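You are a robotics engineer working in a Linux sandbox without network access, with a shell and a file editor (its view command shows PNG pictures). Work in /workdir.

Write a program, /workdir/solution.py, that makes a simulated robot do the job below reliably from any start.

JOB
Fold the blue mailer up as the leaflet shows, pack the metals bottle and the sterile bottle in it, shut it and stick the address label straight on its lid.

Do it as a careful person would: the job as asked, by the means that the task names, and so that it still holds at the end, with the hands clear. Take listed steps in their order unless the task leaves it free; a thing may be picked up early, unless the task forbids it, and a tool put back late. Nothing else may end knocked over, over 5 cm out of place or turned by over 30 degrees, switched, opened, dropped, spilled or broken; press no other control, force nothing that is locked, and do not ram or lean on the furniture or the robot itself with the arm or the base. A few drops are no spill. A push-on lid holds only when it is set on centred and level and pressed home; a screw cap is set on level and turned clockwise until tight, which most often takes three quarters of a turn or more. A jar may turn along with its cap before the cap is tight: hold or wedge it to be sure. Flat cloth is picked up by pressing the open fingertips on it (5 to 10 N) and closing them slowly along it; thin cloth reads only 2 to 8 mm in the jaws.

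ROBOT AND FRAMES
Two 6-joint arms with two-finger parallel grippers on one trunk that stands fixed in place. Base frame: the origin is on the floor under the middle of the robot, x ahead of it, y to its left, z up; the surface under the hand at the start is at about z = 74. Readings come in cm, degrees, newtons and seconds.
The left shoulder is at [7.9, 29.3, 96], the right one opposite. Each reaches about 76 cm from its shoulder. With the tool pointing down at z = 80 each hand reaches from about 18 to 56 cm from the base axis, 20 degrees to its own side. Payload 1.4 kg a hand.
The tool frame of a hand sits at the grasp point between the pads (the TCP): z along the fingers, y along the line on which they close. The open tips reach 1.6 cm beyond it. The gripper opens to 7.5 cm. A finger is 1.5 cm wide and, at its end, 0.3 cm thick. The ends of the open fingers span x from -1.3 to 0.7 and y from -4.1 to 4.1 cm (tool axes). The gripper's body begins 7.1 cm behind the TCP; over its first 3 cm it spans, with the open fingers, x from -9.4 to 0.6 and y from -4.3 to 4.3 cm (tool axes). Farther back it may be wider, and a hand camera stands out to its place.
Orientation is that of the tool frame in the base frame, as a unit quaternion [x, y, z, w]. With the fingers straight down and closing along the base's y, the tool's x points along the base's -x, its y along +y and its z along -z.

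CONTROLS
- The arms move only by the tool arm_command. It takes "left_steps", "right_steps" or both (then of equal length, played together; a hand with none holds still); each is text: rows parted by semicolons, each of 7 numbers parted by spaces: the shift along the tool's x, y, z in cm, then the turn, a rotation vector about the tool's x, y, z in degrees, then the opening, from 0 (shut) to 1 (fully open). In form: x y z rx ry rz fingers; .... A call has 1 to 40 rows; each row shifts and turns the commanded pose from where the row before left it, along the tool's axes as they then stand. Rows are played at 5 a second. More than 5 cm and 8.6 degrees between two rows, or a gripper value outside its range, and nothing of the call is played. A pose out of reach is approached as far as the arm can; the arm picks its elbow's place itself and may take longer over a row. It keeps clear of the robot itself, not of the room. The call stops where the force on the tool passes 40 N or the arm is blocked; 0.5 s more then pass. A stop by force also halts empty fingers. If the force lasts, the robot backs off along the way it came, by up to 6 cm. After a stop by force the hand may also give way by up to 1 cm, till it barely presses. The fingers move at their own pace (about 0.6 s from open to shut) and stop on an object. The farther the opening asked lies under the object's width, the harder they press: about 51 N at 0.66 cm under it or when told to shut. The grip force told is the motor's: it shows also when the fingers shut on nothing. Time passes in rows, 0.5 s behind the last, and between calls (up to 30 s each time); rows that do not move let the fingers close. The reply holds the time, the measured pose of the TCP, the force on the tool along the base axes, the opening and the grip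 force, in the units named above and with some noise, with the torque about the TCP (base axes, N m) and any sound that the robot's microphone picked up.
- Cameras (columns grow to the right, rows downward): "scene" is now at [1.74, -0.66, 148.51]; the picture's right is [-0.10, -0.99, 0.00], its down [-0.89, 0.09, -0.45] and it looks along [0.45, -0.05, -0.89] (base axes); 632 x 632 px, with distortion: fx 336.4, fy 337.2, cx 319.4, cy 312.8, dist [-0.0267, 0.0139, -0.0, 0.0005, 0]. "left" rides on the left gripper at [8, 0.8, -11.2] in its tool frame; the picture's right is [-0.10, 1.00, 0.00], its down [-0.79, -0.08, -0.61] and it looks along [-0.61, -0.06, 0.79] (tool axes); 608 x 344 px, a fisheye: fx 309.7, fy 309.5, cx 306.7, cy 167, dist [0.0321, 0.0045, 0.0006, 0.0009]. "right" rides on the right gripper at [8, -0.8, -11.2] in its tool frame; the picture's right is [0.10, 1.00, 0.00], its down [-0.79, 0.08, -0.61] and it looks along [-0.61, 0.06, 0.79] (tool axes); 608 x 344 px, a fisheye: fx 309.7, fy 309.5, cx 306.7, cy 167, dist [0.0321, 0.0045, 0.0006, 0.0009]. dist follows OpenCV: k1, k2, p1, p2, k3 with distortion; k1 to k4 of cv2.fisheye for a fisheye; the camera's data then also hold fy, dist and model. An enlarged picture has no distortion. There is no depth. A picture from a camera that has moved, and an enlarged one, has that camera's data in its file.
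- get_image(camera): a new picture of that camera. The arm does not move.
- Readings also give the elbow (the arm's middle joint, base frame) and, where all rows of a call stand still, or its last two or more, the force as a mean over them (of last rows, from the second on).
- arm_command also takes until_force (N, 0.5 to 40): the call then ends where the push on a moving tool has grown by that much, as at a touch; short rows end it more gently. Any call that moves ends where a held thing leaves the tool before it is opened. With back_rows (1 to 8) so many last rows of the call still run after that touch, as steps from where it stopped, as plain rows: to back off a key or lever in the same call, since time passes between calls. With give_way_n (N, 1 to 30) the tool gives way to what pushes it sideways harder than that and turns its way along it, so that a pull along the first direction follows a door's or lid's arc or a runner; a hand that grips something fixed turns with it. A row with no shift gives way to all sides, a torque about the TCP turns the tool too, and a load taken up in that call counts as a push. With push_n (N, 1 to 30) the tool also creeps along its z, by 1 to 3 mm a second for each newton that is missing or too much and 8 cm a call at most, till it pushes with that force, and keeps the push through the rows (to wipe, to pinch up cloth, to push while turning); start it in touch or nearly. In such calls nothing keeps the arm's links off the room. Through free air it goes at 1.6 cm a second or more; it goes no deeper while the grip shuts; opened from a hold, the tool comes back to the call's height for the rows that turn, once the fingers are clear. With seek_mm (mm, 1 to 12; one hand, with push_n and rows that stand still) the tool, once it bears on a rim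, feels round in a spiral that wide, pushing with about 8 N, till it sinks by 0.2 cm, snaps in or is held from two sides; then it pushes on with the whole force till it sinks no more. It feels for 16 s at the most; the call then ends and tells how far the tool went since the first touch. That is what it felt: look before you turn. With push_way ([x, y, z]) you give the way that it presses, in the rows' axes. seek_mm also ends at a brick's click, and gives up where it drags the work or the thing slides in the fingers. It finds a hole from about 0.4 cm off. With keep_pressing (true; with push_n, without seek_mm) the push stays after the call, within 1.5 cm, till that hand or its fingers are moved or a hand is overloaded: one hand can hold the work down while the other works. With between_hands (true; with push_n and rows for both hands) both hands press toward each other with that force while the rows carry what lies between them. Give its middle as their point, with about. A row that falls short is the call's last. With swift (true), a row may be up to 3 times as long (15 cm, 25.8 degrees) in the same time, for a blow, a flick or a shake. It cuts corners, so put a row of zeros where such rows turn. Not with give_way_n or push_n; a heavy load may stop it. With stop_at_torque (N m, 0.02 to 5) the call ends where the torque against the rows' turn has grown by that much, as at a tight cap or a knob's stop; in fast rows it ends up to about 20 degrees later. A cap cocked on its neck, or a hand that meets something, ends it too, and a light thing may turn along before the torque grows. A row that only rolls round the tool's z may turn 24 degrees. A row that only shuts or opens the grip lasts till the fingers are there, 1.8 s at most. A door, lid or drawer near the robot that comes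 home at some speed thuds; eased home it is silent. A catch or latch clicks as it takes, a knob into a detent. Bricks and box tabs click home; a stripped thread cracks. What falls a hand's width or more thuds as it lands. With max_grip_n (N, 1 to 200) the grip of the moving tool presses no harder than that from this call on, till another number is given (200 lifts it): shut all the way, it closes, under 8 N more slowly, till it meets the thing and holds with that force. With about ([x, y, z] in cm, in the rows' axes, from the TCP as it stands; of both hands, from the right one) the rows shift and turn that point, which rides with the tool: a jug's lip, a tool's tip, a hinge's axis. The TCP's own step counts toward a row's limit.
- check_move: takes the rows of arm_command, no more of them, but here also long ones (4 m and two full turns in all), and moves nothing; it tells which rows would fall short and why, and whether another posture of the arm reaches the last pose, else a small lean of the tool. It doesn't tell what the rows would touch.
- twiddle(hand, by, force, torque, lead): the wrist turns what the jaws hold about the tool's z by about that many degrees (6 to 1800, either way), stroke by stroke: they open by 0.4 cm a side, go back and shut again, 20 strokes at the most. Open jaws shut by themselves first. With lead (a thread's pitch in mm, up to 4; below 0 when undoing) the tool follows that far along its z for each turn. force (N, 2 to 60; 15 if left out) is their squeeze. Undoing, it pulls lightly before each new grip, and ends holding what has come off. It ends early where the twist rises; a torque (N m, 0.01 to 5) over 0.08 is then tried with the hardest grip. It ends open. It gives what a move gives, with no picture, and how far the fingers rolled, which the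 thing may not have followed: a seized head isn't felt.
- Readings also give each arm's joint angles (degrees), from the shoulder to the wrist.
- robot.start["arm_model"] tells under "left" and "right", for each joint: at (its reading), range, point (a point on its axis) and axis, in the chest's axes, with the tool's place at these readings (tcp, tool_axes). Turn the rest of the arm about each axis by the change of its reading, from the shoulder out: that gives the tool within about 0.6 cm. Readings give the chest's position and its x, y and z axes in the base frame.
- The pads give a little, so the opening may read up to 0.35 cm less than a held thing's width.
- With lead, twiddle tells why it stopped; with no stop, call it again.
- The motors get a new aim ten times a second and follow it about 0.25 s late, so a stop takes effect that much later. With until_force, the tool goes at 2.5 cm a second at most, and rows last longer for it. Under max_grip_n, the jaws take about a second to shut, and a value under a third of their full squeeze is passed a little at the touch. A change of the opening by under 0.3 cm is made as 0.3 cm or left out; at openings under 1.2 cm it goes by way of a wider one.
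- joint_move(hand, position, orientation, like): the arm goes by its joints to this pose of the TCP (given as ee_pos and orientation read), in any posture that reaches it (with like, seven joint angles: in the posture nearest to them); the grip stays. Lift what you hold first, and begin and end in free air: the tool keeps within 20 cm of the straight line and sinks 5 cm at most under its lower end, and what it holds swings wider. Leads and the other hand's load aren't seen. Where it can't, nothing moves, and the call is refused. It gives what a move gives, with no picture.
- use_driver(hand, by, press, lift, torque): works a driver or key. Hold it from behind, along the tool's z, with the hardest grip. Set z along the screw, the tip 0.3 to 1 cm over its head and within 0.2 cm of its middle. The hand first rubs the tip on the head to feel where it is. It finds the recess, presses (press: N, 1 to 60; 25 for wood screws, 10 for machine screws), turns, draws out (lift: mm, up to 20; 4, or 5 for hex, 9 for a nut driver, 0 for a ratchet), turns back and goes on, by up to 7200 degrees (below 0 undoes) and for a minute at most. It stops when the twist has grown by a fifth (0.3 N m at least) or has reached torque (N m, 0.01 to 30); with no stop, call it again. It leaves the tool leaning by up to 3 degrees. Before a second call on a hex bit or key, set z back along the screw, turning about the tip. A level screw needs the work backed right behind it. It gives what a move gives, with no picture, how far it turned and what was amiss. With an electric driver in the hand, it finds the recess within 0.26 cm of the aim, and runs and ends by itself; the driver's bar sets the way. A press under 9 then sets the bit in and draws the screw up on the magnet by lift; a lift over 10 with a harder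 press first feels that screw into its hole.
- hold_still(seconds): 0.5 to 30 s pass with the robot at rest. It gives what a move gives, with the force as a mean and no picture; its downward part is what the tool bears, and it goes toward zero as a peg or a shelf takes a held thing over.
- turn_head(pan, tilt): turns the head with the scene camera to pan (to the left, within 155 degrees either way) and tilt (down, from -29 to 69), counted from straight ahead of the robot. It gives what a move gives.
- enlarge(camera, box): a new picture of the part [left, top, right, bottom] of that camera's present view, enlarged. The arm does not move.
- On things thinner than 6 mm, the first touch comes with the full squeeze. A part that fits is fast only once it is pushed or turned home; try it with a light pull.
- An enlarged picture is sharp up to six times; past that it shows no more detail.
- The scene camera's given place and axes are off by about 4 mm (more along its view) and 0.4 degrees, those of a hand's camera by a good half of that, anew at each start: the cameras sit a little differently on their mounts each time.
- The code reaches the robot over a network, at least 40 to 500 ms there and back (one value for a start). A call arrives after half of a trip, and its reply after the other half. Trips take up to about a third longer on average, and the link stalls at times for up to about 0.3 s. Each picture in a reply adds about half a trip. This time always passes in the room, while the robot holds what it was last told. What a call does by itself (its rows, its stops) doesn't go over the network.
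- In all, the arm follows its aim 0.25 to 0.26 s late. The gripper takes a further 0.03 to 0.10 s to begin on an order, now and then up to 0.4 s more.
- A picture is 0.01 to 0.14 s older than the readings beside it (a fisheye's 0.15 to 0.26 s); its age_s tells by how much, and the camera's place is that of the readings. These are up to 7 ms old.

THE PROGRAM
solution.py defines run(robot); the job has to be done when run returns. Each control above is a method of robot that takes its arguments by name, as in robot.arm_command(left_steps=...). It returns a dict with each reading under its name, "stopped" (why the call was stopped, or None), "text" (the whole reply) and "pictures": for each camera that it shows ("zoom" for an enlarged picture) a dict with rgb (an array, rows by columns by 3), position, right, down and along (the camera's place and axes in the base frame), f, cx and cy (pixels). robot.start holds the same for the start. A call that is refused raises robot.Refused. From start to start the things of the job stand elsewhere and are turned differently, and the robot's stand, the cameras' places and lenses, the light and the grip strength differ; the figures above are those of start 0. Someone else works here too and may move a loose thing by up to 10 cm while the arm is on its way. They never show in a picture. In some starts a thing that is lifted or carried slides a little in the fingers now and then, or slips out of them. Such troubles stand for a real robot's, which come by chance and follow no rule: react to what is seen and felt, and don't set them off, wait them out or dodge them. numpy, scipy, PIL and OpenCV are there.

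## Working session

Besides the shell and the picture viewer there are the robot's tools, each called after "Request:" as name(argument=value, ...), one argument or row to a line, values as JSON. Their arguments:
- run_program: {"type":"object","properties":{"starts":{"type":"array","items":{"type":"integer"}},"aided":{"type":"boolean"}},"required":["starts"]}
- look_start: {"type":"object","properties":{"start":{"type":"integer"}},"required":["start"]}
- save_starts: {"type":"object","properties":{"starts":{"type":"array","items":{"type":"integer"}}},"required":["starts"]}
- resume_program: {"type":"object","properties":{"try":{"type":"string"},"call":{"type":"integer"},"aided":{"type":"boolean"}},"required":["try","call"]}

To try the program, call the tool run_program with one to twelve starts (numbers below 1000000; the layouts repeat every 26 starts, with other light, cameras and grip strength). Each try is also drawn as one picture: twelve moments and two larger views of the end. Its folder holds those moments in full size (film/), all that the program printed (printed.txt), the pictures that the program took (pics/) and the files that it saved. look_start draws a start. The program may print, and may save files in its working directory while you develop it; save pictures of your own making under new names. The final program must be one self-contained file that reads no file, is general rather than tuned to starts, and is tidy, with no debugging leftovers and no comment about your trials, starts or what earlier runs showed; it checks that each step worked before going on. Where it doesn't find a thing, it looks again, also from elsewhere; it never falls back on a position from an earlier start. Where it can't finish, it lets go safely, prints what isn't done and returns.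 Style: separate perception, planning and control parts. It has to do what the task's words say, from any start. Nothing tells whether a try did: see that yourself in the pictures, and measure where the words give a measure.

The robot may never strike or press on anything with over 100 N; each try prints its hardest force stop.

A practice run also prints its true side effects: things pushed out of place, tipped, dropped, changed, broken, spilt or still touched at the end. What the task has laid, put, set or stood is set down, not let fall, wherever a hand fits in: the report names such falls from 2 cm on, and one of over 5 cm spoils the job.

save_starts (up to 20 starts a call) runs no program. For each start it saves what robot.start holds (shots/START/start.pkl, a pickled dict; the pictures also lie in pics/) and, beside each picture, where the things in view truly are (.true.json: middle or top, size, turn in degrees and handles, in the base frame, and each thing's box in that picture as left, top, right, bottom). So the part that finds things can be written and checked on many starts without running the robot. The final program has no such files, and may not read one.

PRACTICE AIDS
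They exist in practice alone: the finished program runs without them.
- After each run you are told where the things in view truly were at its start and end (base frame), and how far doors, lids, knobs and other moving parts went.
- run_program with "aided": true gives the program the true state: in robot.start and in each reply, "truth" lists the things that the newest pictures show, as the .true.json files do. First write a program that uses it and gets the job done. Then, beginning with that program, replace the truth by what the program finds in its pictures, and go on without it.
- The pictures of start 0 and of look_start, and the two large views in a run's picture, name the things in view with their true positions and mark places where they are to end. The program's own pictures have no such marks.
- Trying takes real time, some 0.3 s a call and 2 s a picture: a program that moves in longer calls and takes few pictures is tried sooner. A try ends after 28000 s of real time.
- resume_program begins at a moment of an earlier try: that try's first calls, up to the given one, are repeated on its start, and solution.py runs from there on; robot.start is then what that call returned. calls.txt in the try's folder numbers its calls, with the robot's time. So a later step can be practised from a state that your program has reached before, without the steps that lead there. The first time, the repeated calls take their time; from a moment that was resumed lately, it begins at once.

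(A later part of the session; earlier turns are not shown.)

```bash
mkdir -p /workdir/src /workdir/exp; cd /workdir; cat > src/base.py <<'E'
import numpy as np, cv2, time, pickle
from scipy.spatial.transform import Rotation as Rot
np.set_printoptions(precision=2,suppress=True,linewidth=160)
def unit(v):
    v=np.asarray(v,float); return v/np.linalg.norm(v)
def rot(axis,deg): return Rot.from_rotvec(unit(axis)*np.radians(deg)).as_matrix()
def frame(z,y):
    z=unit(z); y=np.asarray(y,float); y=unit(y-z*(y@z)); return np.column_stack([np.cross(y,z),y,z])
def rotvec(R): return np.degrees(Rot.from_matrix(R).as_rotvec())
DOWN=frame([0,0,-1],[0,1,0])
X,Y,Z=np.eye(3)
class Bot:
    def __init__(s,robot):
        s.r=robot; s.last=robot.start; s.truth={}
        s.cmd={h:s.meas(h) for h in('left','right')}
        s.op={h:min(1,robot.start[h+'_opening']/7.5) for h in('left','right')}
        s.note(robot.start)
    def note(s,r):
        if 'left_ee_pos' in r: s.last=r
        for t in r.get('truth',[]): t['t']=s.last['time']; s.truth[t['name'].replace('blue mailer ','')]=t
        return r
    def meas(s,h): return np.array(s.last[h+'_ee_pos']),Rot.from_quat(s.last[h+'_orientation']).as_matrix()
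    def force(s,h): return np.array(s.last[h+'_wrist_force'])
    def path(s,h,targets,speed,turn,n=None):
        p,R=s.cmd[h]; o=s.op[h]; out=[]
        for t in targets:
            q,Q=np.asarray(t[0],float),t[1]; o2=t[2] if len(t)>2 and t[2] is not None else o
            rv=rotvec(R.T@Q)
            k=n or max(1,int(np.ceil(max(np.linalg.norm(q-p)/speed,np.linalg.norm(rv)/turn)-1e-6)))
            for i in range(1,k+1): out.append((p+(q-p)*i/k,R@Rot.from_rotvec(np.radians(rv)*i/k).as_matrix(),o+(o2-o)*i/k))
            p,R,o=q,Q,o2
        return out
    def play(s,paths,**kw):
        n=max(len(v) for v in paths.values())
        for h,v in paths.items(): paths[h]=v+[v[-1]]*(n-len(v))
        for a in range(0,n,40):
            args={}
            for h,v in paths.items():
                p,R=s.cmd[h]; rows=[]
                for q,Q,o in v[a:a+40]:
                    rows.append(' '.join('%.4f'%x for x in [*(R.T@(q-p)),*rotvec(R.T@Q),min(1,max(0,o))])); p,R=q,Q
                args[h+'_steps']=';'.join(rows); s.cmd[h]=(p,R); s.op[h]=o
            r=s.note(s.r.arm_command(**args,**kw))
            if r['stopped']:
                print('STOP',r['stopped'])
                for h in paths: s.cmd[h]=s.meas(h)
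                break
        return r
    def go(s,speed=3.,turn=8.,n=None,kw={},**hands):
        return s.play({h:s.path(h,t if isinstance(t,list) else [t],speed,turn,n) for h,t in hands.items()},**kw)
    def show(s,tag='',hands=('left','right')):
        for h in hands:
            p,R=s.meas(h); q,Q=s.cmd[h]
            print(tag,'t=%.1f'%s.last['time'],h[0],p,'err',p-q,rotvec(R@Q.T).round(1),'F',s.force(h),'op',s.last[h+'_opening'])
    def angles(s,tag=''):
        ab=lambda k:''.join(w[0] for w in k.split()).upper()
        m=s.truth.get('blue mailer')
        print(tag,'t=%.1f'%s.last['time'],m['centre'],m['yaw'],m['tilt'],' '.join('%s=%.0f%s'%(ab(k),t['now'],'' if t['t']==s.last['time'] else '?') for k,t in sorted(s.truth.items()) if 'now' in t and abs(t['now'])>.6))
    def zoom(s,p,half=8.,cam=None):
        c=s.scene; d=np.asarray(p,float)-c['position']; z=d@c['along']
        u=c['cx']+c['f']*(d@c['right'])/z; v=c['cy']+c['f']*(d@c['down'])/z; w=half*c['f']/z
        return s.note(s.r.enlarge(camera='scene',box=[int(u-w),int(v-w),int(u-w)+int(2*w),int(v-w)+int(2*w)]))['pictures']['zoom']
    def head(s,pan=0,tilt=62):
        s.note(s.r.turn_head(pan=pan,tilt=tilt)); s.scene=s.note(s.r.get_image(camera='scene'))['pictures']['scene']
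    def pic(s,cam): return s.note(s.r.get_image(camera=cam))['pictures'][cam]
    def mframe(s):
        m=s.truth['blue mailer']; return np.array([*m['centre'][:2],74.]),rot(Z,m['yaw'])
E
cat > b.sh <<'E'
#!/bin/bash
cat src/base.py "$@" > solution.py; python3 -m py_compile solution.py; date
E
chmod +x b.sh
cat > sheet.py <<'E'
import sys,glob,cv2,numpy as np
# sheet.py [run|-] pattern cols width [from to]
run=sys.argv[1]
run=sorted(glob.glob('runs/*'))[-1] if run=='-' else sorted(glob.glob(f'runs/{run}*'))[0]
pat=sys.argv[2]; cols=int(sys.argv[3]); w=int(sys.argv[4])
fs=[f for f in sorted(glob.glob(run+'/pics/*.png')) if any(p in f.split('/')[-1] for p in pat.split(','))] if pat!='film' else sorted(glob.glob(run+'/film/*.png'))
if len(sys.argv)>5: fs=fs[int(sys.argv[5]):(int(sys.argv[6]) if len(sys.argv)>6 else None)]
ims=[]
for f in fs:
    im=cv2.imread(f); im=cv2.resize(im,(w,int(im.shape[0]*w/im.shape[1])),interpolation=cv2.INTER_AREA)
    im=(255*(im/255.)**0.7).astype(np.uint8)
    cv2.putText(im,f.split('/')[-1][:-4],(3,16),0,0.5,(0,255,255),1); ims.append(im)
rows=[]
for i in range(0,len(ims),cols):
    r=ims[i:i+cols]; h=max(x.shape[0] for x in r)
    r=[np.pad(x,((0,h-x.shape[0]),(0,0),(0,0))) for x in r]+[np.zeros((h,w,3),np.uint8)]*(cols-len(r)); rows.append(np.hstack(r))
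cv2.imwrite('v/s.png',np.vstack(rows)); print(run,len(fs))
E
cat > exp/e1.py <<'E'
def run(robot):
    b=Bot(robot); b.head(0,62)
    b.go(left=([25,40,100],DOWN),right=([25,-40,100],DOWN))
    b.zoom([42,5,74],24); b.zoom([37,-7,74],10); b.zoom([37,17,74],10); b.zoom([53,5,74],14)
    cam=b.scene['position']; P=np.array([30,-3,112.]); d=unit(P-cam)
    # tool z across the picture, x across the picture / y across the picture
    zz=unit(Y-d*(Y@d)); 
    for o in (1,0):
        R=frame(zz,np.cross(d,zz)); 
        if R[2,0]>0: R=frame(zz,-np.cross(d,zz))
        b.go(right=(P,R,o)); b.go(right=(P,R,o),n=3); b.show(); print(b.last['right_joint angles'])
        b.zoom(P-R[:,2]*4,10); b.zoom(P-R[:,2]*1,4); b.pic('right')
    R2=R@rot(Z,90)
    if abs(rotvec(R2.T@DOWN)).sum()>abs(rotvec((R@rot(Z,-90)).T@DOWN)).sum(): R2=R@rot(Z,-90)
    b.go(right=(P,R2,0)); b.show(); print(b.last['right_joint angles'])
    b.zoom(P-R[:,2]*5,14); b.zoom(P-R[:,2]*1,4)
    b.go(right=([35,-25,90],DOWN,0)); 
    b.go(right=([35,-25,78],DOWN,0)); b.show()
    r=b.go(right=([35,-25,73],DOWN,0),speed=.2,kw=dict(until_force=4)); print(r['text']); b.show()
    b.go(right=b.cmd['right']); b.show()
    p,R=b.cmd['right']; b.go(right=(p+Z*3,R)); b.show()
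    r=b.go(right=([35,-25,73],DOWN,0),speed=.2); b.show()
    b.go(right=([35,-25,80],DOWN,0)); b.show()
E
./b.sh exp/e1.py
```

```text
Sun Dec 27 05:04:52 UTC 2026
```

Request:
run_program(
  starts=[20],
  aided=true,
)

```text
start 20: the program ran to its end; ended at 43 s after 27 calls; force stops 0; side effects: none; picture: runs/005_start20/film.png
truly, at the start (base frame, cm): blue mailer middle [37.1, 5.7, 74.1], turned -92.0 degrees; metals bottle middle [34.9, 36.2, 75.7], turned 122.0 degrees; blue mailer inside top [37.5, 5.6, 74.2], turned -92.0 degrees; sterile bottle middle [55.1, 32.0, 75.7], turned -4.0 degrees; address label middle [40.3, -43.4, 81.5], turned -75.0 degrees; blue mailer left inner wall middle [37.8, 23.2, 74.1], turned to 0.0 degrees (shut 90.0, open 0.0); blue mailer left wall top middle [37.7, 20.5, 74.1], turned to 0.0 degrees (shut 90.0, open 0.0); blue mailer right front ear middle [29.1, -5.7, 74.1], turned to -0.0 degrees (shut 90.0, open 0.0); blue mailer left front ear middle [29.9, 17.6, 74.1], turned to -0.0 degrees (shut 90.0, open 0.0); blue mailer left outer wall middle [37.6, 17.8, 74.1], turned to 0.0 degrees (shut 90.0, open 0.0); blue mailer right outer wall middle [36.7, -6.4, 74.1], turned to 0.0 degrees (shut 90.0, open 0.0); blue mailer right wall top middle [36.6, -9.2, 74.1], turned to 0.0 degrees (shut 90.0, open 0.0); blue mailer right inner wall middle [36.5, -11.8, 74.1], turned to 0.0 degrees (shut 90.0, open 0.0); blue mailer left back ear middle [45.2, 17.0, 74.1], turned to 0.0 degrees (shut 90.0, open 0.0); blue mailer front wall middle [29.4, 5.9, 74.1], turned to 0.0 degrees (shut 90.0, open 0.0); blue mailer right back ear middle [44.3, -6.2, 74.1], turned to 0.0 degrees (shut 90.0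, open 0.0)
truly, at the end (base frame, cm): blue mailer middle [37.1, 5.7, 74.1], turned -92.0 degrees; metals bottle middle [34.9, 36.2, 75.7], turned 122.0 degrees; blue mailer inside top [37.5, 5.6, 74.2], turned -92.0 degrees; sterile bottle middle [55.1, 32.0, 75.7], turned -4.0 degrees; address label middle [40.3, -43.4, 81.5], turned -75.0 degrees; blue mailer right inner wall middle [36.5, -11.8, 74.1], turned to 0.0 degrees (shut 90.0, open 0.0); blue mailer right wall top middle [36.6, -9.2, 74.1], turned to 0.0 degrees (shut 90.0, open 0.0); blue mailer right outer wall middle [36.7, -6.4, 74.1], turned to 0.0 degrees (shut 90.0, open 0.0); blue mailer right front ear middle [29.1, -5.7, 74.1], turned to -0.0 degrees (shut 90.0, open 0.0); label feeder middle [44.4, -42.3, 77.7], turned -75.0 degrees; blue mailer right back ear middle [44.3, -6.2, 74.1], turned to 0.0 degrees (shut 90.0, open 0.0); blue mailer right lid wing middle [52.4, -5.5, 74.1], turned to 0.0 degrees (shut 90.0, open 0.0); blue mailer front wall middle [29.4, 5.9, 74.1], turned to 0.0 degrees (shut 90.0, open 0.0); blue mailer back wall middle [44.9, 5.4, 74.1], turned to -0.0 degrees (shut 90.0, open 0.0); blue mailer left inner wall middle [37.8, 23.2, 74.1], turned to 0.0 degrees (shut 90.0, open 0.0); blue mailer left front ear middle [29.9, 17.6, 74.1], turned to -0.0 degrees (shut 90.0, open 0.0)
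truly, parts that move: blue mailer left inner wall turns from 90 (shut) to 0 (open) degrees: 0 at the start, 0 to 0 on the way, 0 at the end; blue mailer left wall top turns from 90 (shut) to 0 (open) degrees: 0 at the start, 0 to 0 on the way, 0 at the end; blue mailer right front ear turns from 90 (shut) to 0 (open) degrees: -0 at the start, -0 to -0 on the way, -0 at the end; blue mailer left front ear turns from 90 (shut) to 0 (open) degrees: -0 at the start, -0 to -0 on the way, -0 at the end; blue mailer left outer wall turns from 90 (shut) to 0 (open) degrees: 0 at the start, 0 to 0 on the way, 0 at the end; blue mailer right outer wall turns from 90 (shut) to 0 (open) degrees: 0 at the start, 0 to 0 on the way, 0 at the end; blue mailer right wall top turns from 90 (shut) to 0 (open) degrees: 0 at the start, 0 to 0 on the way, 0 at the end; blue mailer right inner wall turns from 90 (shut) to 0 (open) degrees: 0 at the start, 0 to 0 on the way, 0 at the end
22.3 l [25.64 40.13 99.79] err [ 0.64  0.13 -0.21] [ 0.1 -0.   0.7] F [2.5 0.8 0.6] op 7.5
 t=22.3 r [ 29.73  -2.91 111.35] err [-0.27  0.09 -0.65] [-0.7 -0.  -0.2] F [-2.8  0.3 -0.2] op 0.0
[21.7, -11.8, 0.0, 128.4, -17.8, 24.5, 44.4]
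 t=28.2 l [25.6  40.11 99.78] err [ 0.6   0.11 -0.22] [ 0.  -0.   0.6] F [2.2 0.6 0.9] op 7.5
 t=28.2 r [ 34.45 -24.66  78.75] err [-0.55  0.34  0.75] [0.6 1.3 0.9] F [0.5 0.9 1. ] op 0.0
STOP stopped in row 19 (right hand): the force on the tool changed by as much as was asked; the commanded pose now lies on the row's line, as far along as the tool got
time: 32.9
left_ee_pos: [25.61, 40.12, 99.74]
left_orientation: [-0.006, 1.0, 0.0, 0.0]
left_wrist_force: [-0.2, 0.3, 0.4]
left_wrist_torque: [0.02, 0.04, 0.03]
left_opening: 7.5
left_finger_force: 0.1
left_joint angles: [-23.0, -2.4, 0.0, 103.1, 79.4, 90.0, -22.3]
left_elbow: [6.8, 30.29, 122.4]
right_ee_pos: [35.4, -24.53, 75.59]
right_orientation: [-0.007, 1.0, 0.009, 0.006]
right_wrist_force: [0.3, -0.5, 2.0]
right_wrist_torque: [-0.05, -0.07, 0.0]
right_opening: 0.0
right_finger_force: 37.1
right_joint angles: [8.9, 33.5, 0.0, 116.8, 28.8, 89.1, 8.1]
right_elbow: [22.4, -27.39, 117.98]
right joints allow a turn about the tool's z of: [110.0, -130.0]
chest position: [-0.0, -0.0, 96.0]
chest axes: [[1.0, 0.0, 0.0], [0.0, 1.0, 0.0], [0.0, 0.0, 1.0]]
head pan, tilt: [0.0, 62.0]
stopped in row 19 (right hand): the force on the tool changed by as much as was asked; the commanded pose now lies on the row's line, as far along as the tool got
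 t=32.9 l [25.61 40.12 99.74] err [ 0.61  0.12 -0.26] [ 0.  -0.   0.7] F [-0.2  0.3  0.4] op 7.5
 t=32.9 r [ 35.4  -24.53  75.59] err [0. 0. 0.] [0. 0. 0.] F [ 0.3 -0.5  2. ] op 0.0
 t=33.9 l [25.61 40.12 99.74] err [ 0.61  0.12 -0.26] [ 0.  -0.   0.7] F [ 0.2 -0.3 -0.5] op 7.5
 t=33.9 r [ 35.39 -24.52  75.6 ] err [-0.01  0.01  0.01] [0. 0. 0.] F [0.1 0.4 0.5] op 0.0
 t=35.0 l [25.61 40.12 99.74] err [ 0.61  0.12 -0.26] [ 0.  -0.   0.7] F [0.4 0.1 0.2] op 7.5
 t=35.0 r [ 35.08 -24.59  77.65] err [-0.32 -0.06 -0.94] [-0.1  0.3  0. ] F [-0.8  0.2 -0.7] op 0.0
 t=41.7 l [25.62 40.12 99.74] err [ 0.62  0.12 -0.26] [ 0.  -0.   0.7] F [-0.2 -0.3  0.6] op 7.5
 t=41.7 r [ 35.44 -24.6   75.53] err [0.44 0.4  2.53] [ 0.8 -0.8  0.6] F [-2.9  0.1 18.3] op 0.0
 t=43.1 l [25.62 40.12 99.74] err [ 0.62  0.12 -0.26] [ 0.  -0.   0.7] F [ 0.1 -0.3 -0.2] op 7.5
 t=43.1 r [ 34.85 -24.72  79.1 ] err [-0.15  0.28 -0.9 ] [ 0.6 -0.3  0.5] F [-0.2  0.1 -0.4] op 0.0
```

```bash
cd /workdir; d=$(ls -d runs/* | tail -1); cut -c1-300 $d/printed.txt; python3 sheet.py - zoom 3 632 4
```

```text
 t=12.9 l [25.69 40.16 99.8 ] err [ 0.69  0.16 -0.2 ] [ 0.1 -0.1  0.7] F [2.3 1.1 0.4] op 7.5
 t=12.9 r [ 30.14  -3.33 112.26] err [ 0.14 -0.33  0.26] [-0.   0.9 -1.6] F [1.5 0.  1.2] op 7.5
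[27.1, -25.9, 0.0, 134.9, -13.1, 31.1, -41.9]
 t=17.4 l [25.66 40.15 99.79] err [ 0.66  0.15 -0.21] [ 0.1 -0.1  0.7] F [2.9 1.1 0.8] op 7.5
 t=17.4 r [ 30.05  -3.31 112.23] err [ 0.05 -0.31  0.23] [-0.1  0.5 -1.2] F [ 0.1 -0.7  0.3] op 0.0
[27.2, -25.9, 0.0, 135.0, -13.0, 30.8, -42.3]
 t=22.3 l [25.64 40.13 99.79] err [ 0.64  0.13 -0.21] [ 0.1 -0.   0.7] F [2.5 0.8 0.6] op 7.5
 t=22.3 r [ 29.73  -2.91 111.35] err [-0.27  0.09 -0.65] [-0.7 -0.  -0.2] F [-2.8  0.3 -0.2] op 0.0
[21.7, -11.8, 0.0, 128.4, -17.8, 24.5, 44.4]
 t=28.2 l [25.6  40.11 99.78] err [ 0.6   0.11 -0.22] [ 0.  -0.   0.6] F [2.2 0.6 0.9] op 7.5
 t=28.2 r [ 34.45 -24.66  78.75] err [-0.55  0.34  0.75] [0.6 1.3 0.9] F [0.5 0.9 1. ] op 0.0
STOP stopped in row 19 (right hand): the force on the tool changed by as much as was asked; the commanded pose now lies on the row's line, as far along as the tool got
time: 32.9
left_ee_pos: [25.61, 40.12, 99.74]
left_orientation: [-0.006, 1.0, 0.0, 0.0]
left_wrist_force: [-0.2, 0.3, 0.4]
left_wrist_torque: [0.02, 0.04, 0.03]
left_opening: 7.5
left_finger_force: 0.1
left_joint angles: [-23.0, -2.4, 0.0, 103.1, 79.4, 90.0, -22.3]
left_elbow: [6.8, 30.29, 122.4]
right_ee_pos: [35.4, -24.53, 75.59]
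right_orientation: [-0.007, 1.0, 0.009, 0.006]
right_wrist_force: [0.3, -0.5, 2.0]
right_wrist_torque: [-0.05, -0.07, 0.0]
right_opening: 0.0
right_finger_force: 37.1
right_joint angles: [8.9, 33.5, 0.0, 116.8, 28.8, 89.1, 8.1]
right_elbow: [22.4, -27.39, 117.98]
right joints allow a turn about the tool's z of: [110.0, -130.0]
chest position: [-0.0, -0.0, 96.0]
chest axes: [[1.0, 0.0, 0.0], [0.0, 1.0, 0.0], [0.0, 0.0, 1.0]]
head pan, tilt: [0.0, 62.0]
stopped in row 19 (right hand): the force on the tool changed by as much as was asked; the commanded pose now lies on the row's line, as far along as the tool got
 t=32.9 l [25.61 40.12 99.74] err [ 0.61  0.12 -0.26] [ 0.  -0.   0.7] F [-0.2  0.3  0.4] op 7.5
 t=32.9 r [ 35.4  -24.53  75.59] err [0. 0. 0.] [0. 0. 0.] F [ 0.3 -0.5  2. ] op 0.0
 t=33.9 l [25.61 40.12 99.74] err [ 0.61  0.12 -0.26] [ 0.  -0.   0.7] F [ 0.2 -0.3 -0.5] op 7.5
 t=33.9 r [ 35.39 -24.52  75.6 ] err [-0.01  0.01  0.01] [0. 0. 0.] F [0.1 0.4 0.5] op 0.0
 t=35.0 l [25.61 40.12 99.74] err [ 0.61  0.12 -0.26] [ 0.  -0.   0.7] F [0.4 0.1 0.2] op 7.5
 t=35.0 r [ 35.08 -24.59  77.65] err [-0.32 -0.06 -0.94] [-0.1  0.3  0. ] F [-0.8  0.2 -0.7] op 0.0
 t=41.7 l [25.62 40.12 99.74] err [ 0.62  0.12 -0.26] [ 0.  -0.   0.7] F [-0.2 -0.3  0.6] op 7.5
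 t=41.7 r [ 35.44 -24.6   75.53] err [0.44 0.4  2.53] [ 0.8 -0.8  0.6] F [-2.9  0.1 18.3] op 0.0
 t=43.1 l [25.62 40.12 99.74] err [ 0.62  0.12 -0.26] [ 0.  -0.   0.7] F [ 0.1 -0.3 -0.2] op 7.5
 t=43.1 r [ 34.85 -24.72  79.1 ] err [-0.15  0.28 -0.9 ] [ 0.6 -0.3  0.5] F [-0.2  0.1 -0.4] op 0.0
runs/005_start20 6
```

View /workdir/v/s.png

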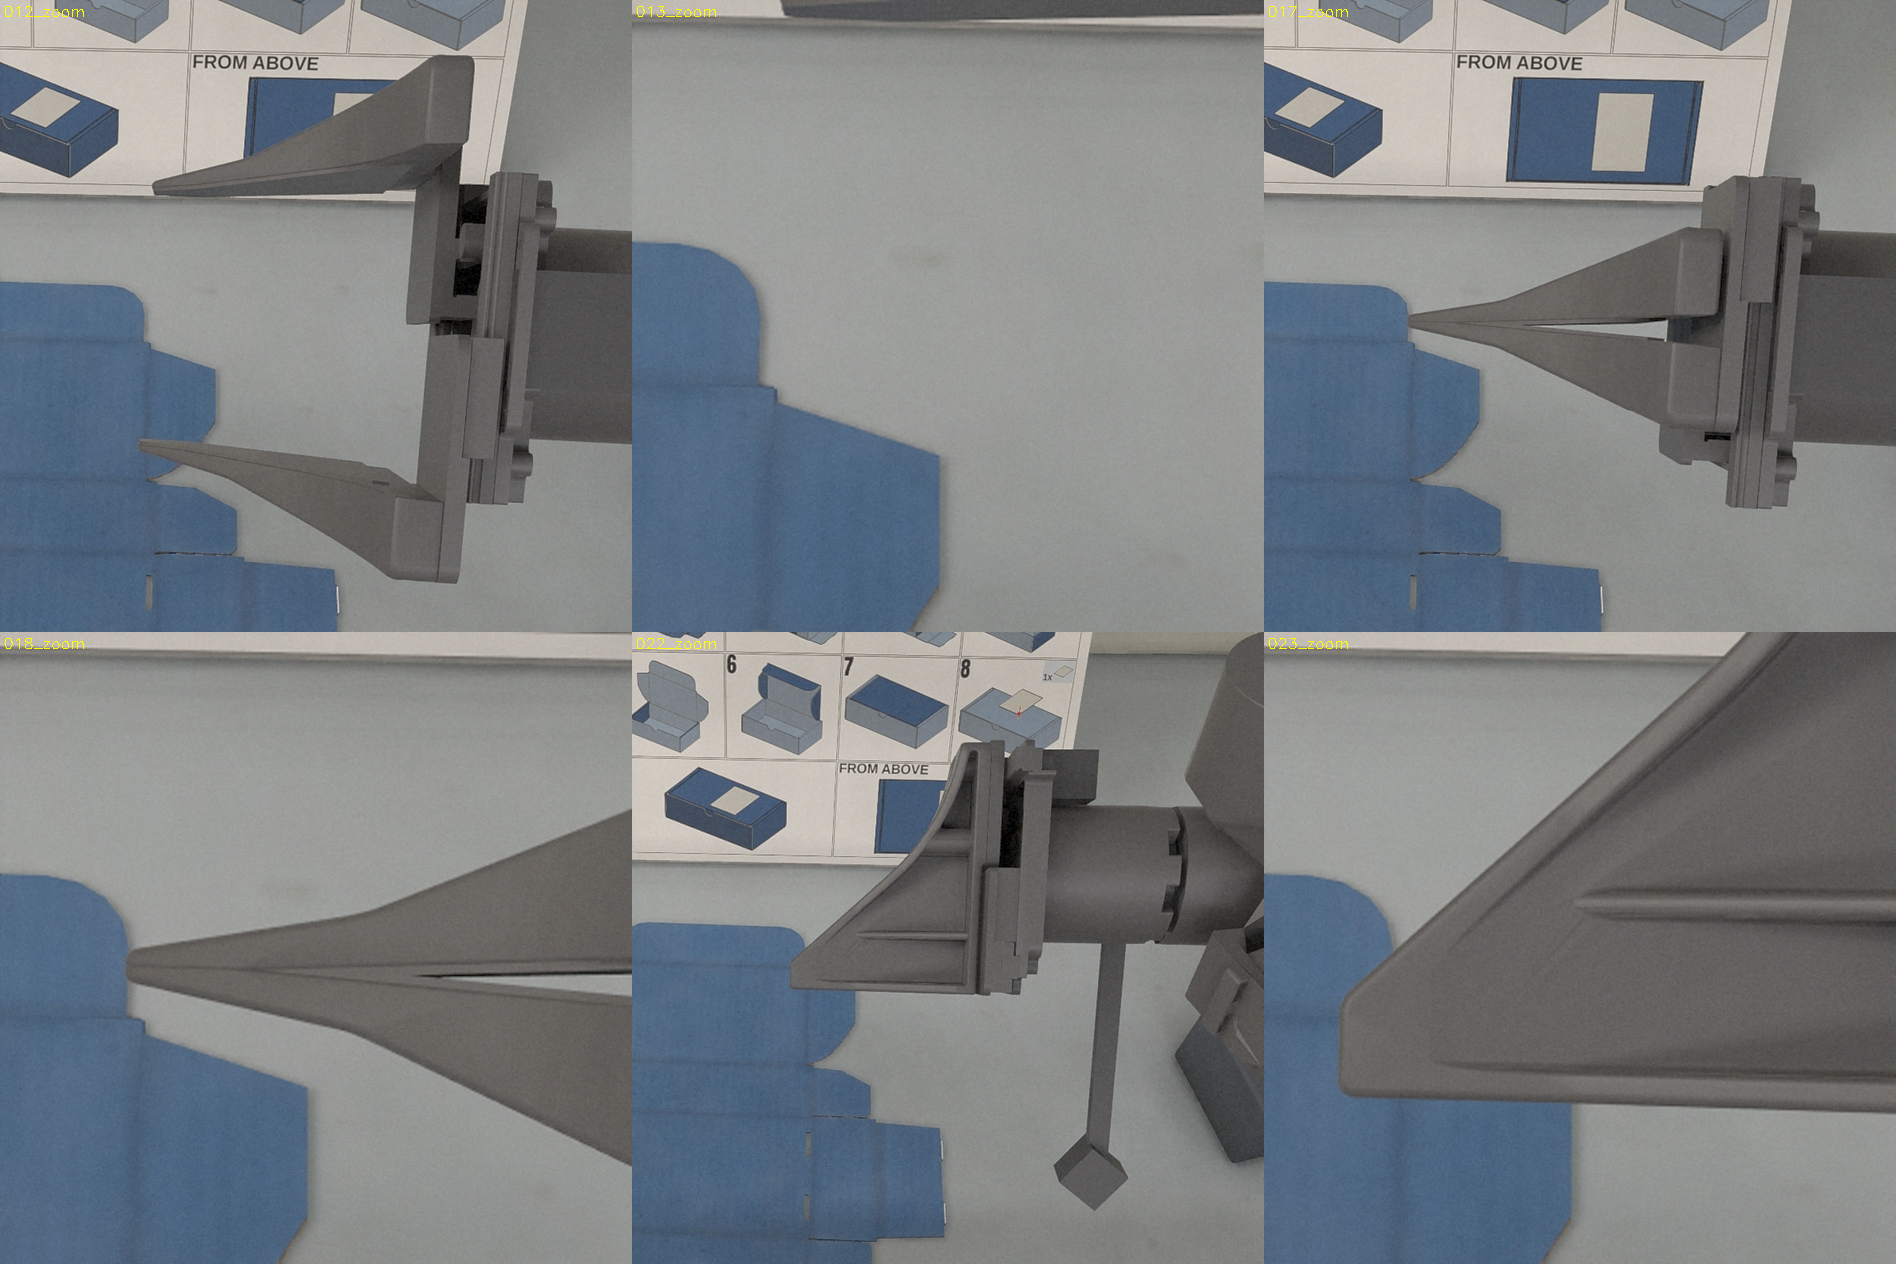

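```bash
cd /workdir; cat > rect.py <<'E'
import json,glob,cv2,numpy as np
run='runs/005_start20/pics/'
fs=sorted(glob.glob(run+'*zoom.png'))[:4]
c0=np.array([37.1,5.7,74.2]); a=np.radians(-92); R=np.array([[np.cos(a),-np.sin(a),0],[np.sin(a),np.cos(a),0],[0,0,1]])
S=32
u,v=np.meshgrid(np.arange(-22*S,22*S)/S,27-np.arange(0,39*S)/S)
P=np.stack([u,v,0*u],-1)@R.T+c0
out=np.zeros(u.shape+(3,),np.uint8)
for f in [fs[0],fs[3],fs[1],fs[2]]:
    c=json.load(open(f[:-3]+'json')); im=cv2.imread(f)
    d=P-c['position']; z=d@c['along']; x=c['cx']+c['f']*(d@c['right'])/z; y=c['cy']+c['f']*(d@c['down'])/z
    w=cv2.remap(im,x.astype('f'),y.astype('f'),cv2.INTER_CUBIC); m=(x>1)&(y>1)&(x<630)&(y<630); out[m]=w[m]
out=(255*(out/255.)**0.7).astype(np.uint8)
for k in range(-20,21,5):
    cv2.line(out,((k+22)*S,0),((k+22)*S,15),(0,0,255),1); cv2.putText(out,str(k),((k+22)*S+2,28),0,.5,(0,0,255))
for k in range(-10,26,5):
    cv2.line(out,(0,(27-k)*S),(15,(27-k)*S),(0,0,255),1); cv2.putText(out,str(k),(18,(27-k)*S),0,.5,(0,0,255))
cv2.imwrite('v/a.png',out)
E
python3 rect.py
```

```text
(no output)
```

View /workdir/v/a.png

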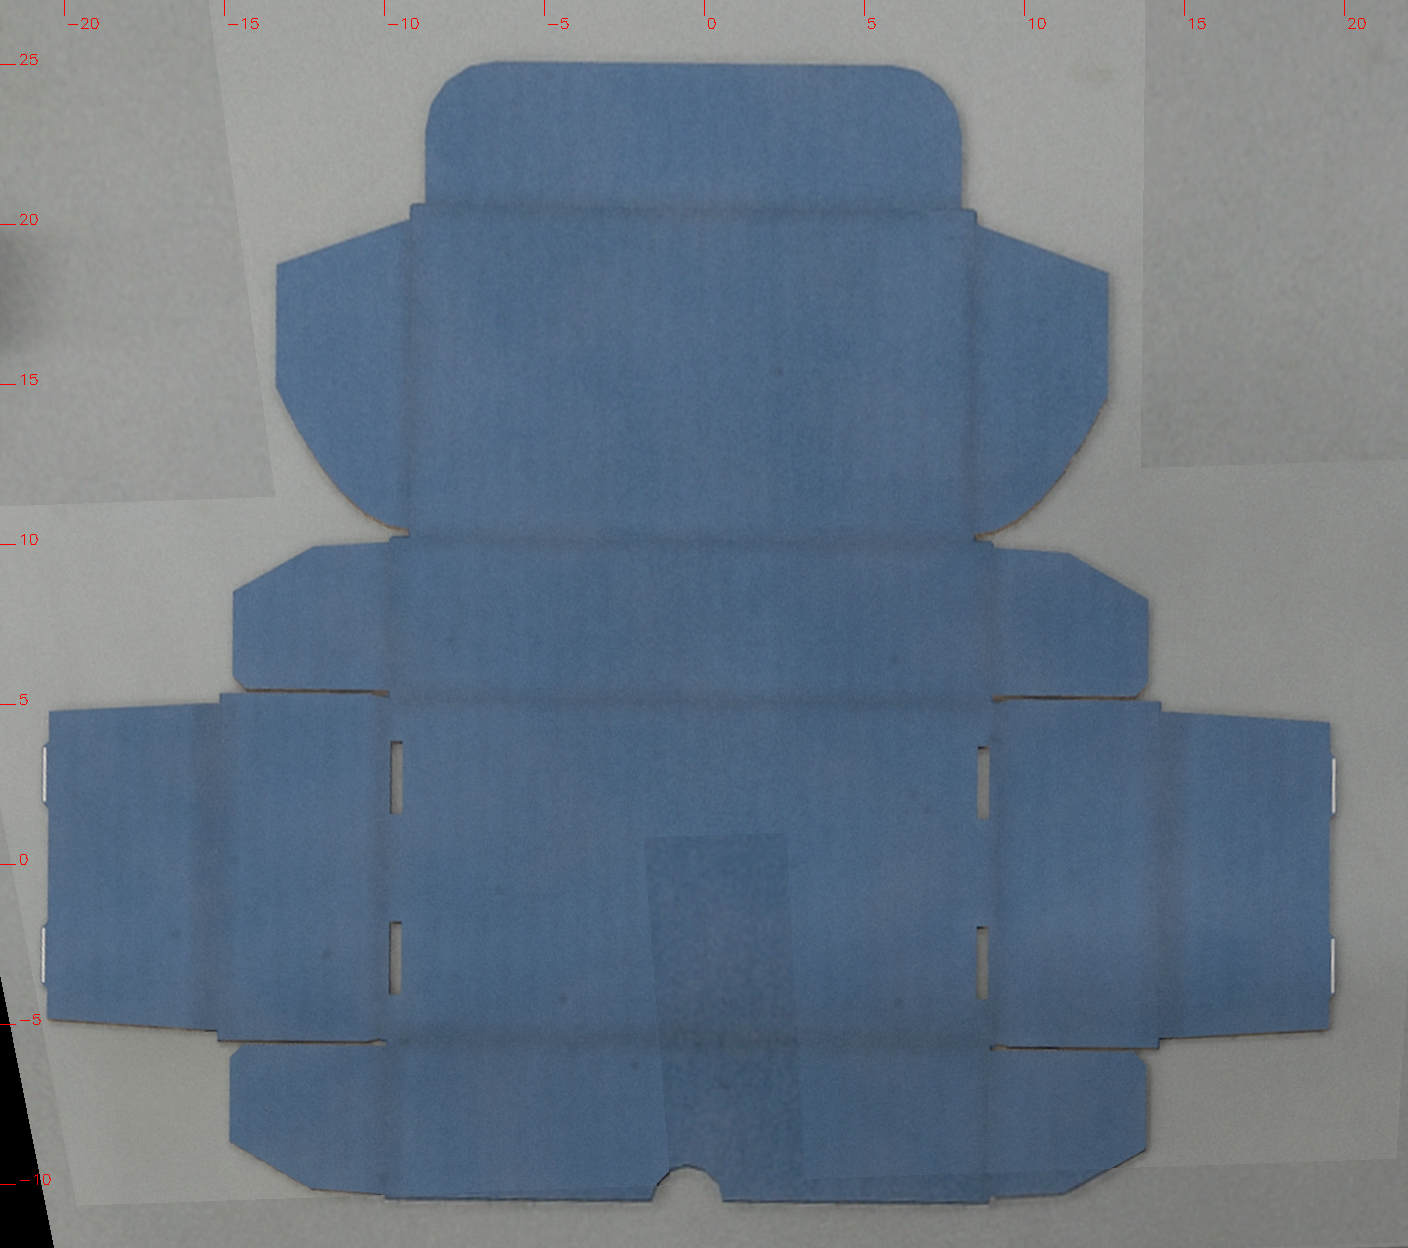

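```bash
cd /workdir; python3 - <<'E'
s=open('src/base.py').read()
s=s.replace("""                print('STOP',r['stopped'])
                for h in paths: s.cmd[h]=s.meas(h)
""","""                import re
                k=int(re.search(r'row (\\d+)',r['stopped']).group(1))-1 if re.search(r'row (\\d+)',r['stopped']) else 0
                if 'as much as was asked' not in r['stopped']: print('STOP',r['stopped'])
                for h,v in paths.items():
                    pa=(v[a+k-1] if a+k>0 else c0[h]); pb=v[a+k]; d=pb[0]-pa[0]; m=s.meas(h)
                    if 'lies on the row' in r['stopped']:
                        s.cmd[h]=(pb[0]+unit(d)*((m[0]-pb[0])@unit(d)) if np.linalg.norm(d)>1e-6 else pb[0],pb[1])
                    else: s.cmd[h]=m
""").replace("        n=max(len(v) for v in paths.values())\n","        n=max(len(v) for v in paths.values()); c0=dict(s.cmd)\n")
s+='''    def tip(s,h):
        p,R=s.meas(h); return p+1.6*R[:,2]
    def settle(s,h,target,n=3,tol=.08,gain=.9):
        for i in range(n):
            p,R=s.meas(h); e=target[0]-p
            if np.linalg.norm(e)<tol: break
            q,Q=s.cmd[h]; s.go(n=2,**{h:(q+gain*e,Q)})
    def shift(s,h,d,speed=1.,**kw):
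        p,R=s.cmd[h]; return s.go(speed=speed,kw=kw,**{h:(p+np.asarray(d,float),R)})
def at(tip,R,o=None): return (np.asarray(tip,float)-1.6*R[:,2],R,o)
'''
open('src/base.py','w').write(s)
E
cat > exp/e2.py <<'E'
def run(robot):
    b=Bot(robot); b.head(0,62)
    c,M=b.mframe(); W=lambda u,v,w:c+M@np.array([u,v,w]); U,V=M[:,0],M[:,1]; L=lambda p:M.T@(p-c)
    RL=frame(-Z+0.6*U,-U); RR=frame(-Z-0.3*U,-U)
    b.go(left=at(W(-5,0,12),RL,0),right=at(W(22,0,12),RR,0))
    b.go(left=at(W(0,0,2),RL,0),right=at(W(22,0,2),RR,0))
    b.go(left=at(W(0,0,-1.5),RL,0),right=at(W(22,0,-.6),RR,0),n=8); b.show()
    print(L(b.tip('left')),L(b.tip('right')))
    b.zoom(W(19,0,0),7)
    b.go(right=at(W(19,0,-.4),RR,0),speed=.3); b.show(hands=['right']); b.angles(); print(L(b.tip('right')))
    b.zoom(W(19,0,0),7)
    for u,w in [(19,.5),(18.8,1.5),(18,3),(16,4),(13,5),(10,6)]:
        b.go(right=at(W(u,0,w),RR,0),speed=.3); b.angles(str(L(b.tip('right')))+str(b.force('right')))
        b.zoom(W(15,0,2),9)
    b.go(right=at(W(22,0,8),RR,0),speed=1); b.angles('rel')
    b.note(robot.hold_still(seconds=5)); b.angles()
E
./b.sh exp/e2.py
```

```text
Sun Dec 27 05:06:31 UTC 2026
```

Request:
run_program(
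  starts=[20],
  aided=true,
)

```text
start 20: the program ran to its end; ended at 39 s after 22 calls; force stops 0; side effects: kit mailer is still touched; picture: runs/006_start20/film.png
truly, at the start (base frame, cm): blue mailer middle [37.1, 5.7, 74.1], turned -92.0 degrees; metals bottle middle [34.9, 36.2, 75.7], turned 122.0 degrees; blue mailer inside top [37.5, 5.6, 74.2], turned -92.0 degrees; sterile bottle middle [55.1, 32.0, 75.7], turned -4.0 degrees; address label middle [40.3, -43.4, 81.5], turned -75.0 degrees; blue mailer left inner wall middle [37.8, 23.2, 74.1], turned to 0.0 degrees (shut 90.0, open 0.0); blue mailer left wall top middle [37.7, 20.5, 74.1], turned to 0.0 degrees (shut 90.0, open 0.0); blue mailer right front ear middle [29.1, -5.7, 74.1], turned to -0.0 degrees (shut 90.0, open 0.0); blue mailer left front ear middle [29.9, 17.6, 74.1], turned to -0.0 degrees (shut 90.0, open 0.0); blue mailer left outer wall middle [37.6, 17.8, 74.1], turned to 0.0 degrees (shut 90.0, open 0.0); blue mailer right outer wall middle [36.7, -6.4, 74.1], turned to 0.0 degrees (shut 90.0, open 0.0); blue mailer right wall top middle [36.6, -9.2, 74.1], turned to 0.0 degrees (shut 90.0, open 0.0); blue mailer right inner wall middle [36.5, -11.8, 74.1], turned to 0.0 degrees (shut 90.0, open 0.0); blue mailer left back ear middle [45.2, 17.0, 74.1], turned to 0.0 degrees (shut 90.0, open 0.0); blue mailer front wall middle [29.4, 5.9, 74.1], turned to 0.0 degrees (shut 90.0, open 0.0); blue mailer right back ear middle [44.3, -6.2, 74.1], turned to 0.0 degrees (shut 90.0, open 0.0)
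truly, at the end (base frame, cm): blue mailer middle [37.1, 5.3, 74.1], turned -92.0 degrees; metals bottle middle [34.9, 36.2, 75.7], turned 122.0 degrees; blue mailer inside top [37.5, 5.3, 74.2], turned -92.0 degrees; sterile bottle middle [55.1, 32.0, 75.7], turned -4.0 degrees; address label middle [40.3, -43.4, 81.5], turned -75.0 degrees; blue mailer back wall middle [44.9, 5.0, 74.1], turned to 0.0 degrees (shut 90.0, open 0.0); blue mailer front wall middle [29.4, 5.6, 74.1], turned to 0.0 degrees (shut 90.0, open 0.0); blue mailer right inner wall middle [36.5, -12.2, 74.1], turned to -0.0 degrees (shut 90.0, open 0.0); blue mailer left outer wall middle [37.6, 17.4, 74.1], turned to 0.0 degrees (shut 90.0, open 0.0); blue mailer right wall top middle [36.6, -9.5, 74.1], turned to -0.0 degrees (shut 90.0, open 0.0); blue mailer left back ear middle [45.2, 16.7, 74.1], turned to 0.0 degrees (shut 90.0, open 0.0); blue mailer left front ear middle [29.9, 17.2, 74.1], turned to 0.0 degrees (shut 90.0, open 0.0); blue mailer right outer wall middle [36.7, -6.8, 74.1], turned to 0.0 degrees (shut 90.0, open 0.0); blue mailer left wall top middle [37.7, 20.1, 74.1], turned to -0.0 degrees (shut 90.0, open 0.0); blue mailer lid middle [52.6, 4.8, 74.1], turned to -0.0 degrees (shut 90.0, open 0.0); blue mailer right back ear middle [44.4, -6.6, 74.1], turned to 0.0 degrees (shut 90.0, open 0.0)
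truly, parts that move: blue mailer left inner wall turns from 90 (shut) to 0 (open) degrees: 0 at the start, 0 to 0 on the way, 0 at the end; blue mailer left wall top turns from 90 (shut) to 0 (open) degrees: 0 at the start, 0 to 0 on the way, -0 at the end; blue mailer right front ear turns from 90 (shut) to 0 (open) degrees: -0 at the start, -0 to -0 on the way, 0 at the end; blue mailer left front ear turns from 90 (shut) to 0 (open) degrees: -0 at the start, -0 to -0 on the way, 0 at the end; blue mailer left outer wall turns from 90 (shut) to 0 (open) degrees: 0 at the start, 0 to 0 on the way, 0 at the end; blue mailer right outer wall turns from 90 (shut) to 0 (open) degrees: 0 at the start, 0 to 0 on the way, 0 at the end; blue mailer right wall top turns from 90 (shut) to 0 (open) degrees: 0 at the start, 0 to 0 on the way, -0 at the end; blue mailer right inner wall turns from 90 (shut) to 0 (open) degrees: 0 at the start, 0 to 0 on the way, -0 at the end
 t=8.2 l [37.34  6.28 75.85] err [ 0.21 -0.24  1.98] [-1.3 -0.6 -0.3] F [-1.7  3.3  9.6] op 0.0
 t=8.2 r [ 36.84 -16.63  75.75] err [0.52 0.12 0.82] [-0.7 -0.8 -0.1] F [0.4 0.3 1.8] op 0.0
[0.27 0.23 0.5 ] [21.88  0.54  0.21]
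 t=11.7 r [ 36.23 -15.07  75.57] err [-0.19 -1.32  0.44] [-1.5 -0.2  0.2] F [-3.8 -5.5  2.5] op 0.0
 t=11.7 [37.1, 5.4, 74.1] -92.0 0 
[20.37 -0.14  0.03]
[20.36 -0.38  0.12][-3.  -3.7 -0.4] t=13.7 [37.1, 5.4, 74.1] -92.0 0 
[19.61 -0.44  0.42][-0.4 -1.5 -1.9] t=15.9 [37.1, 5.4, 74.1] -92.0 0 
[18.92 -0.47  1.8 ][-0.7 -0.6 -2.4] t=18.5 [37.1, 5.4, 74.1] -92.0 0 
[16.71 -0.45  2.88][ 0.9 -0.2 -3.4] t=21.5 [37.1, 5.4, 74.1] -92.0 0 
[13.47 -0.25  4.37][-0.7 -2.1 -1.2] t=25.1 [37.1, 5.4, 74.1] -92.0 0 
[10.05  0.08  6.38][-3.6 -1.8  0.1] t=28.7 [37.1, 5.4, 74.1] -92.0 0 
rel t=32.7 [37.1, 5.3, 74.1] -92.0 0 
 t=38.6 [37.1, 5.3, 74.1] -92.0 0
```

```bash
cd /workdir; python3 sheet.py - zoom 4 400
```

```text
runs/006_start20 8
```

View /workdir/v/s.png

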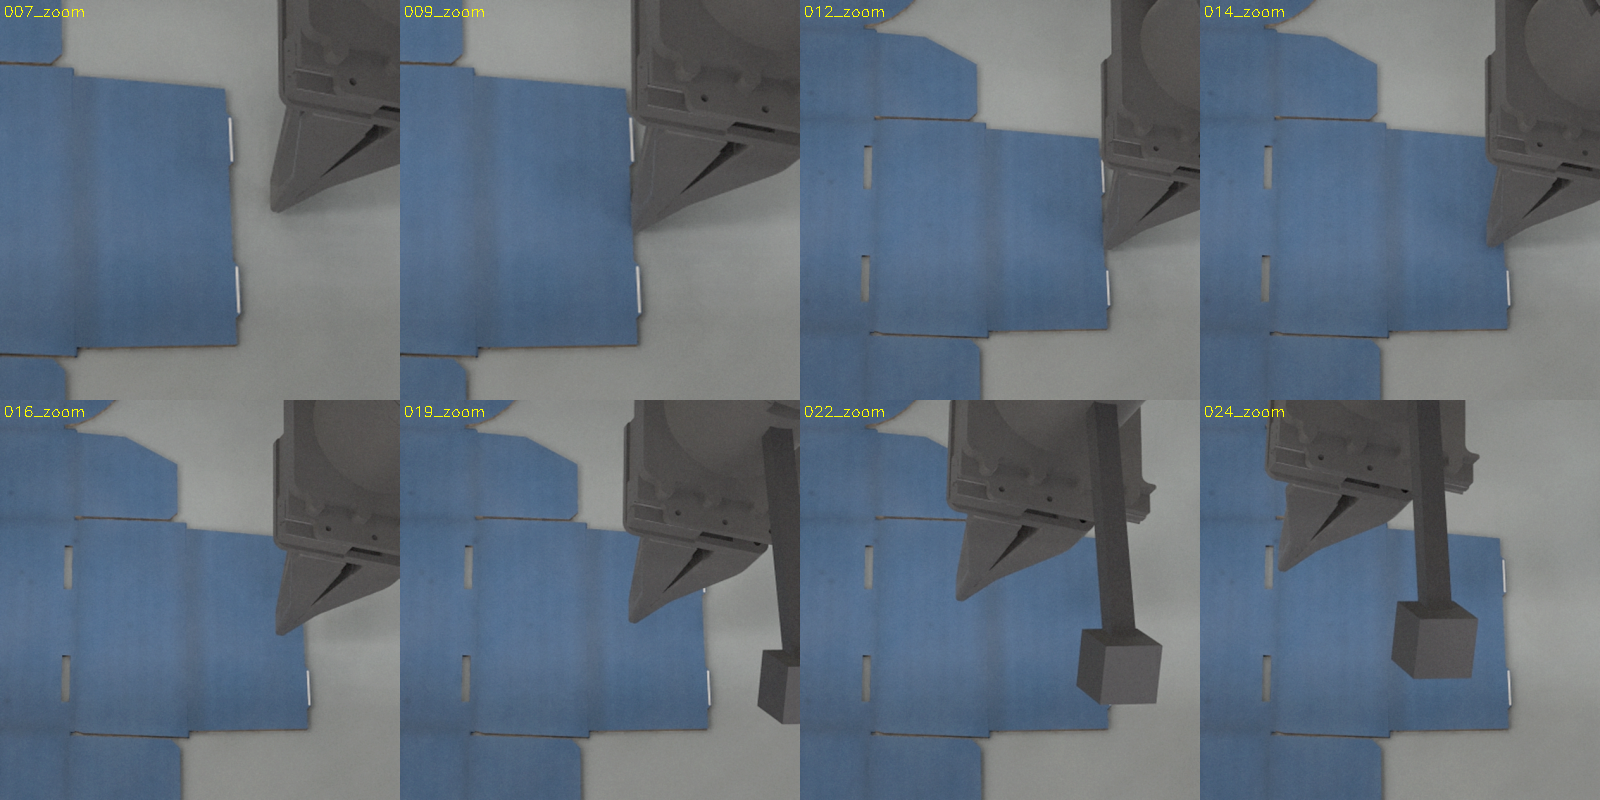

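```bash
cd /workdir; cat > exp/e3.py <<'E'
def run(robot):
    b=Bot(robot); b.head(0,62)
    c,M=b.mframe(); W=lambda u,v,w:c+M@np.array([u,v,w]); U,V=M[:,0],M[:,1]; L=lambda p:M.T@(p-c)
    RL=frame(-Z+0.8*U,-U)
    b.go(left=at(W(-7,0,12),RL,0),right=at(W(22,0,12),DOWN,0))
    b.go(left=at(W(-2,0,2),RL,0))
    b.go(left=at(W(-2,0,-2),RL,0),n=8)
    for th,o in [(0,0),(8,0),(0,.3),(10,.3),(20,.3),(35,.3),(50,.5),(65,1),(70,1)]:
        R=frame(-Z*np.cos(np.radians(th))-U*np.sin(np.radians(th)),-U*np.cos(np.radians(th))+Z*np.sin(np.radians(th)))
        off=-R[:,1]*o*3.75
        T=lambda u,w: at(W(u,0,w)-off,R,o)
        if th==0 and o: R=frame(-Z-U*.07,-U); off=-R[:,1]*o*3.75
        b.go(right=T(22,5)); b.go(right=T(22,1.5),n=4)
        b.go(right=T(22,-1.5),speed=.2,kw=dict(until_force=3))
        f=lambda:L(b.tip('right')+b.meas('right')[1][:,1]*(-o*3.75))
        z0=f()[2]
        b.go(right=T(18.9,z0-.2),speed=.3)
        s='th %d o %.1f z0 %.2f | %s %s'%(th,o,z0,f(),b.force('right'))
        for u,w in [(18.9,.7),(18.9,1.5)]:
            b.go(right=T(u,z0+w),speed=.2); s+=' | %s %s'%(f(),[b.truth.get('right '+k,{}).get('now') for k in('outer wall','wall top','inner wall')])
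        print(s); b.zoom(W(19,0,1),5)
        b.go(right=T(23,3))
    b.angles()
E
./b.sh exp/e3.py
```

```text
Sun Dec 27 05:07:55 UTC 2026
```

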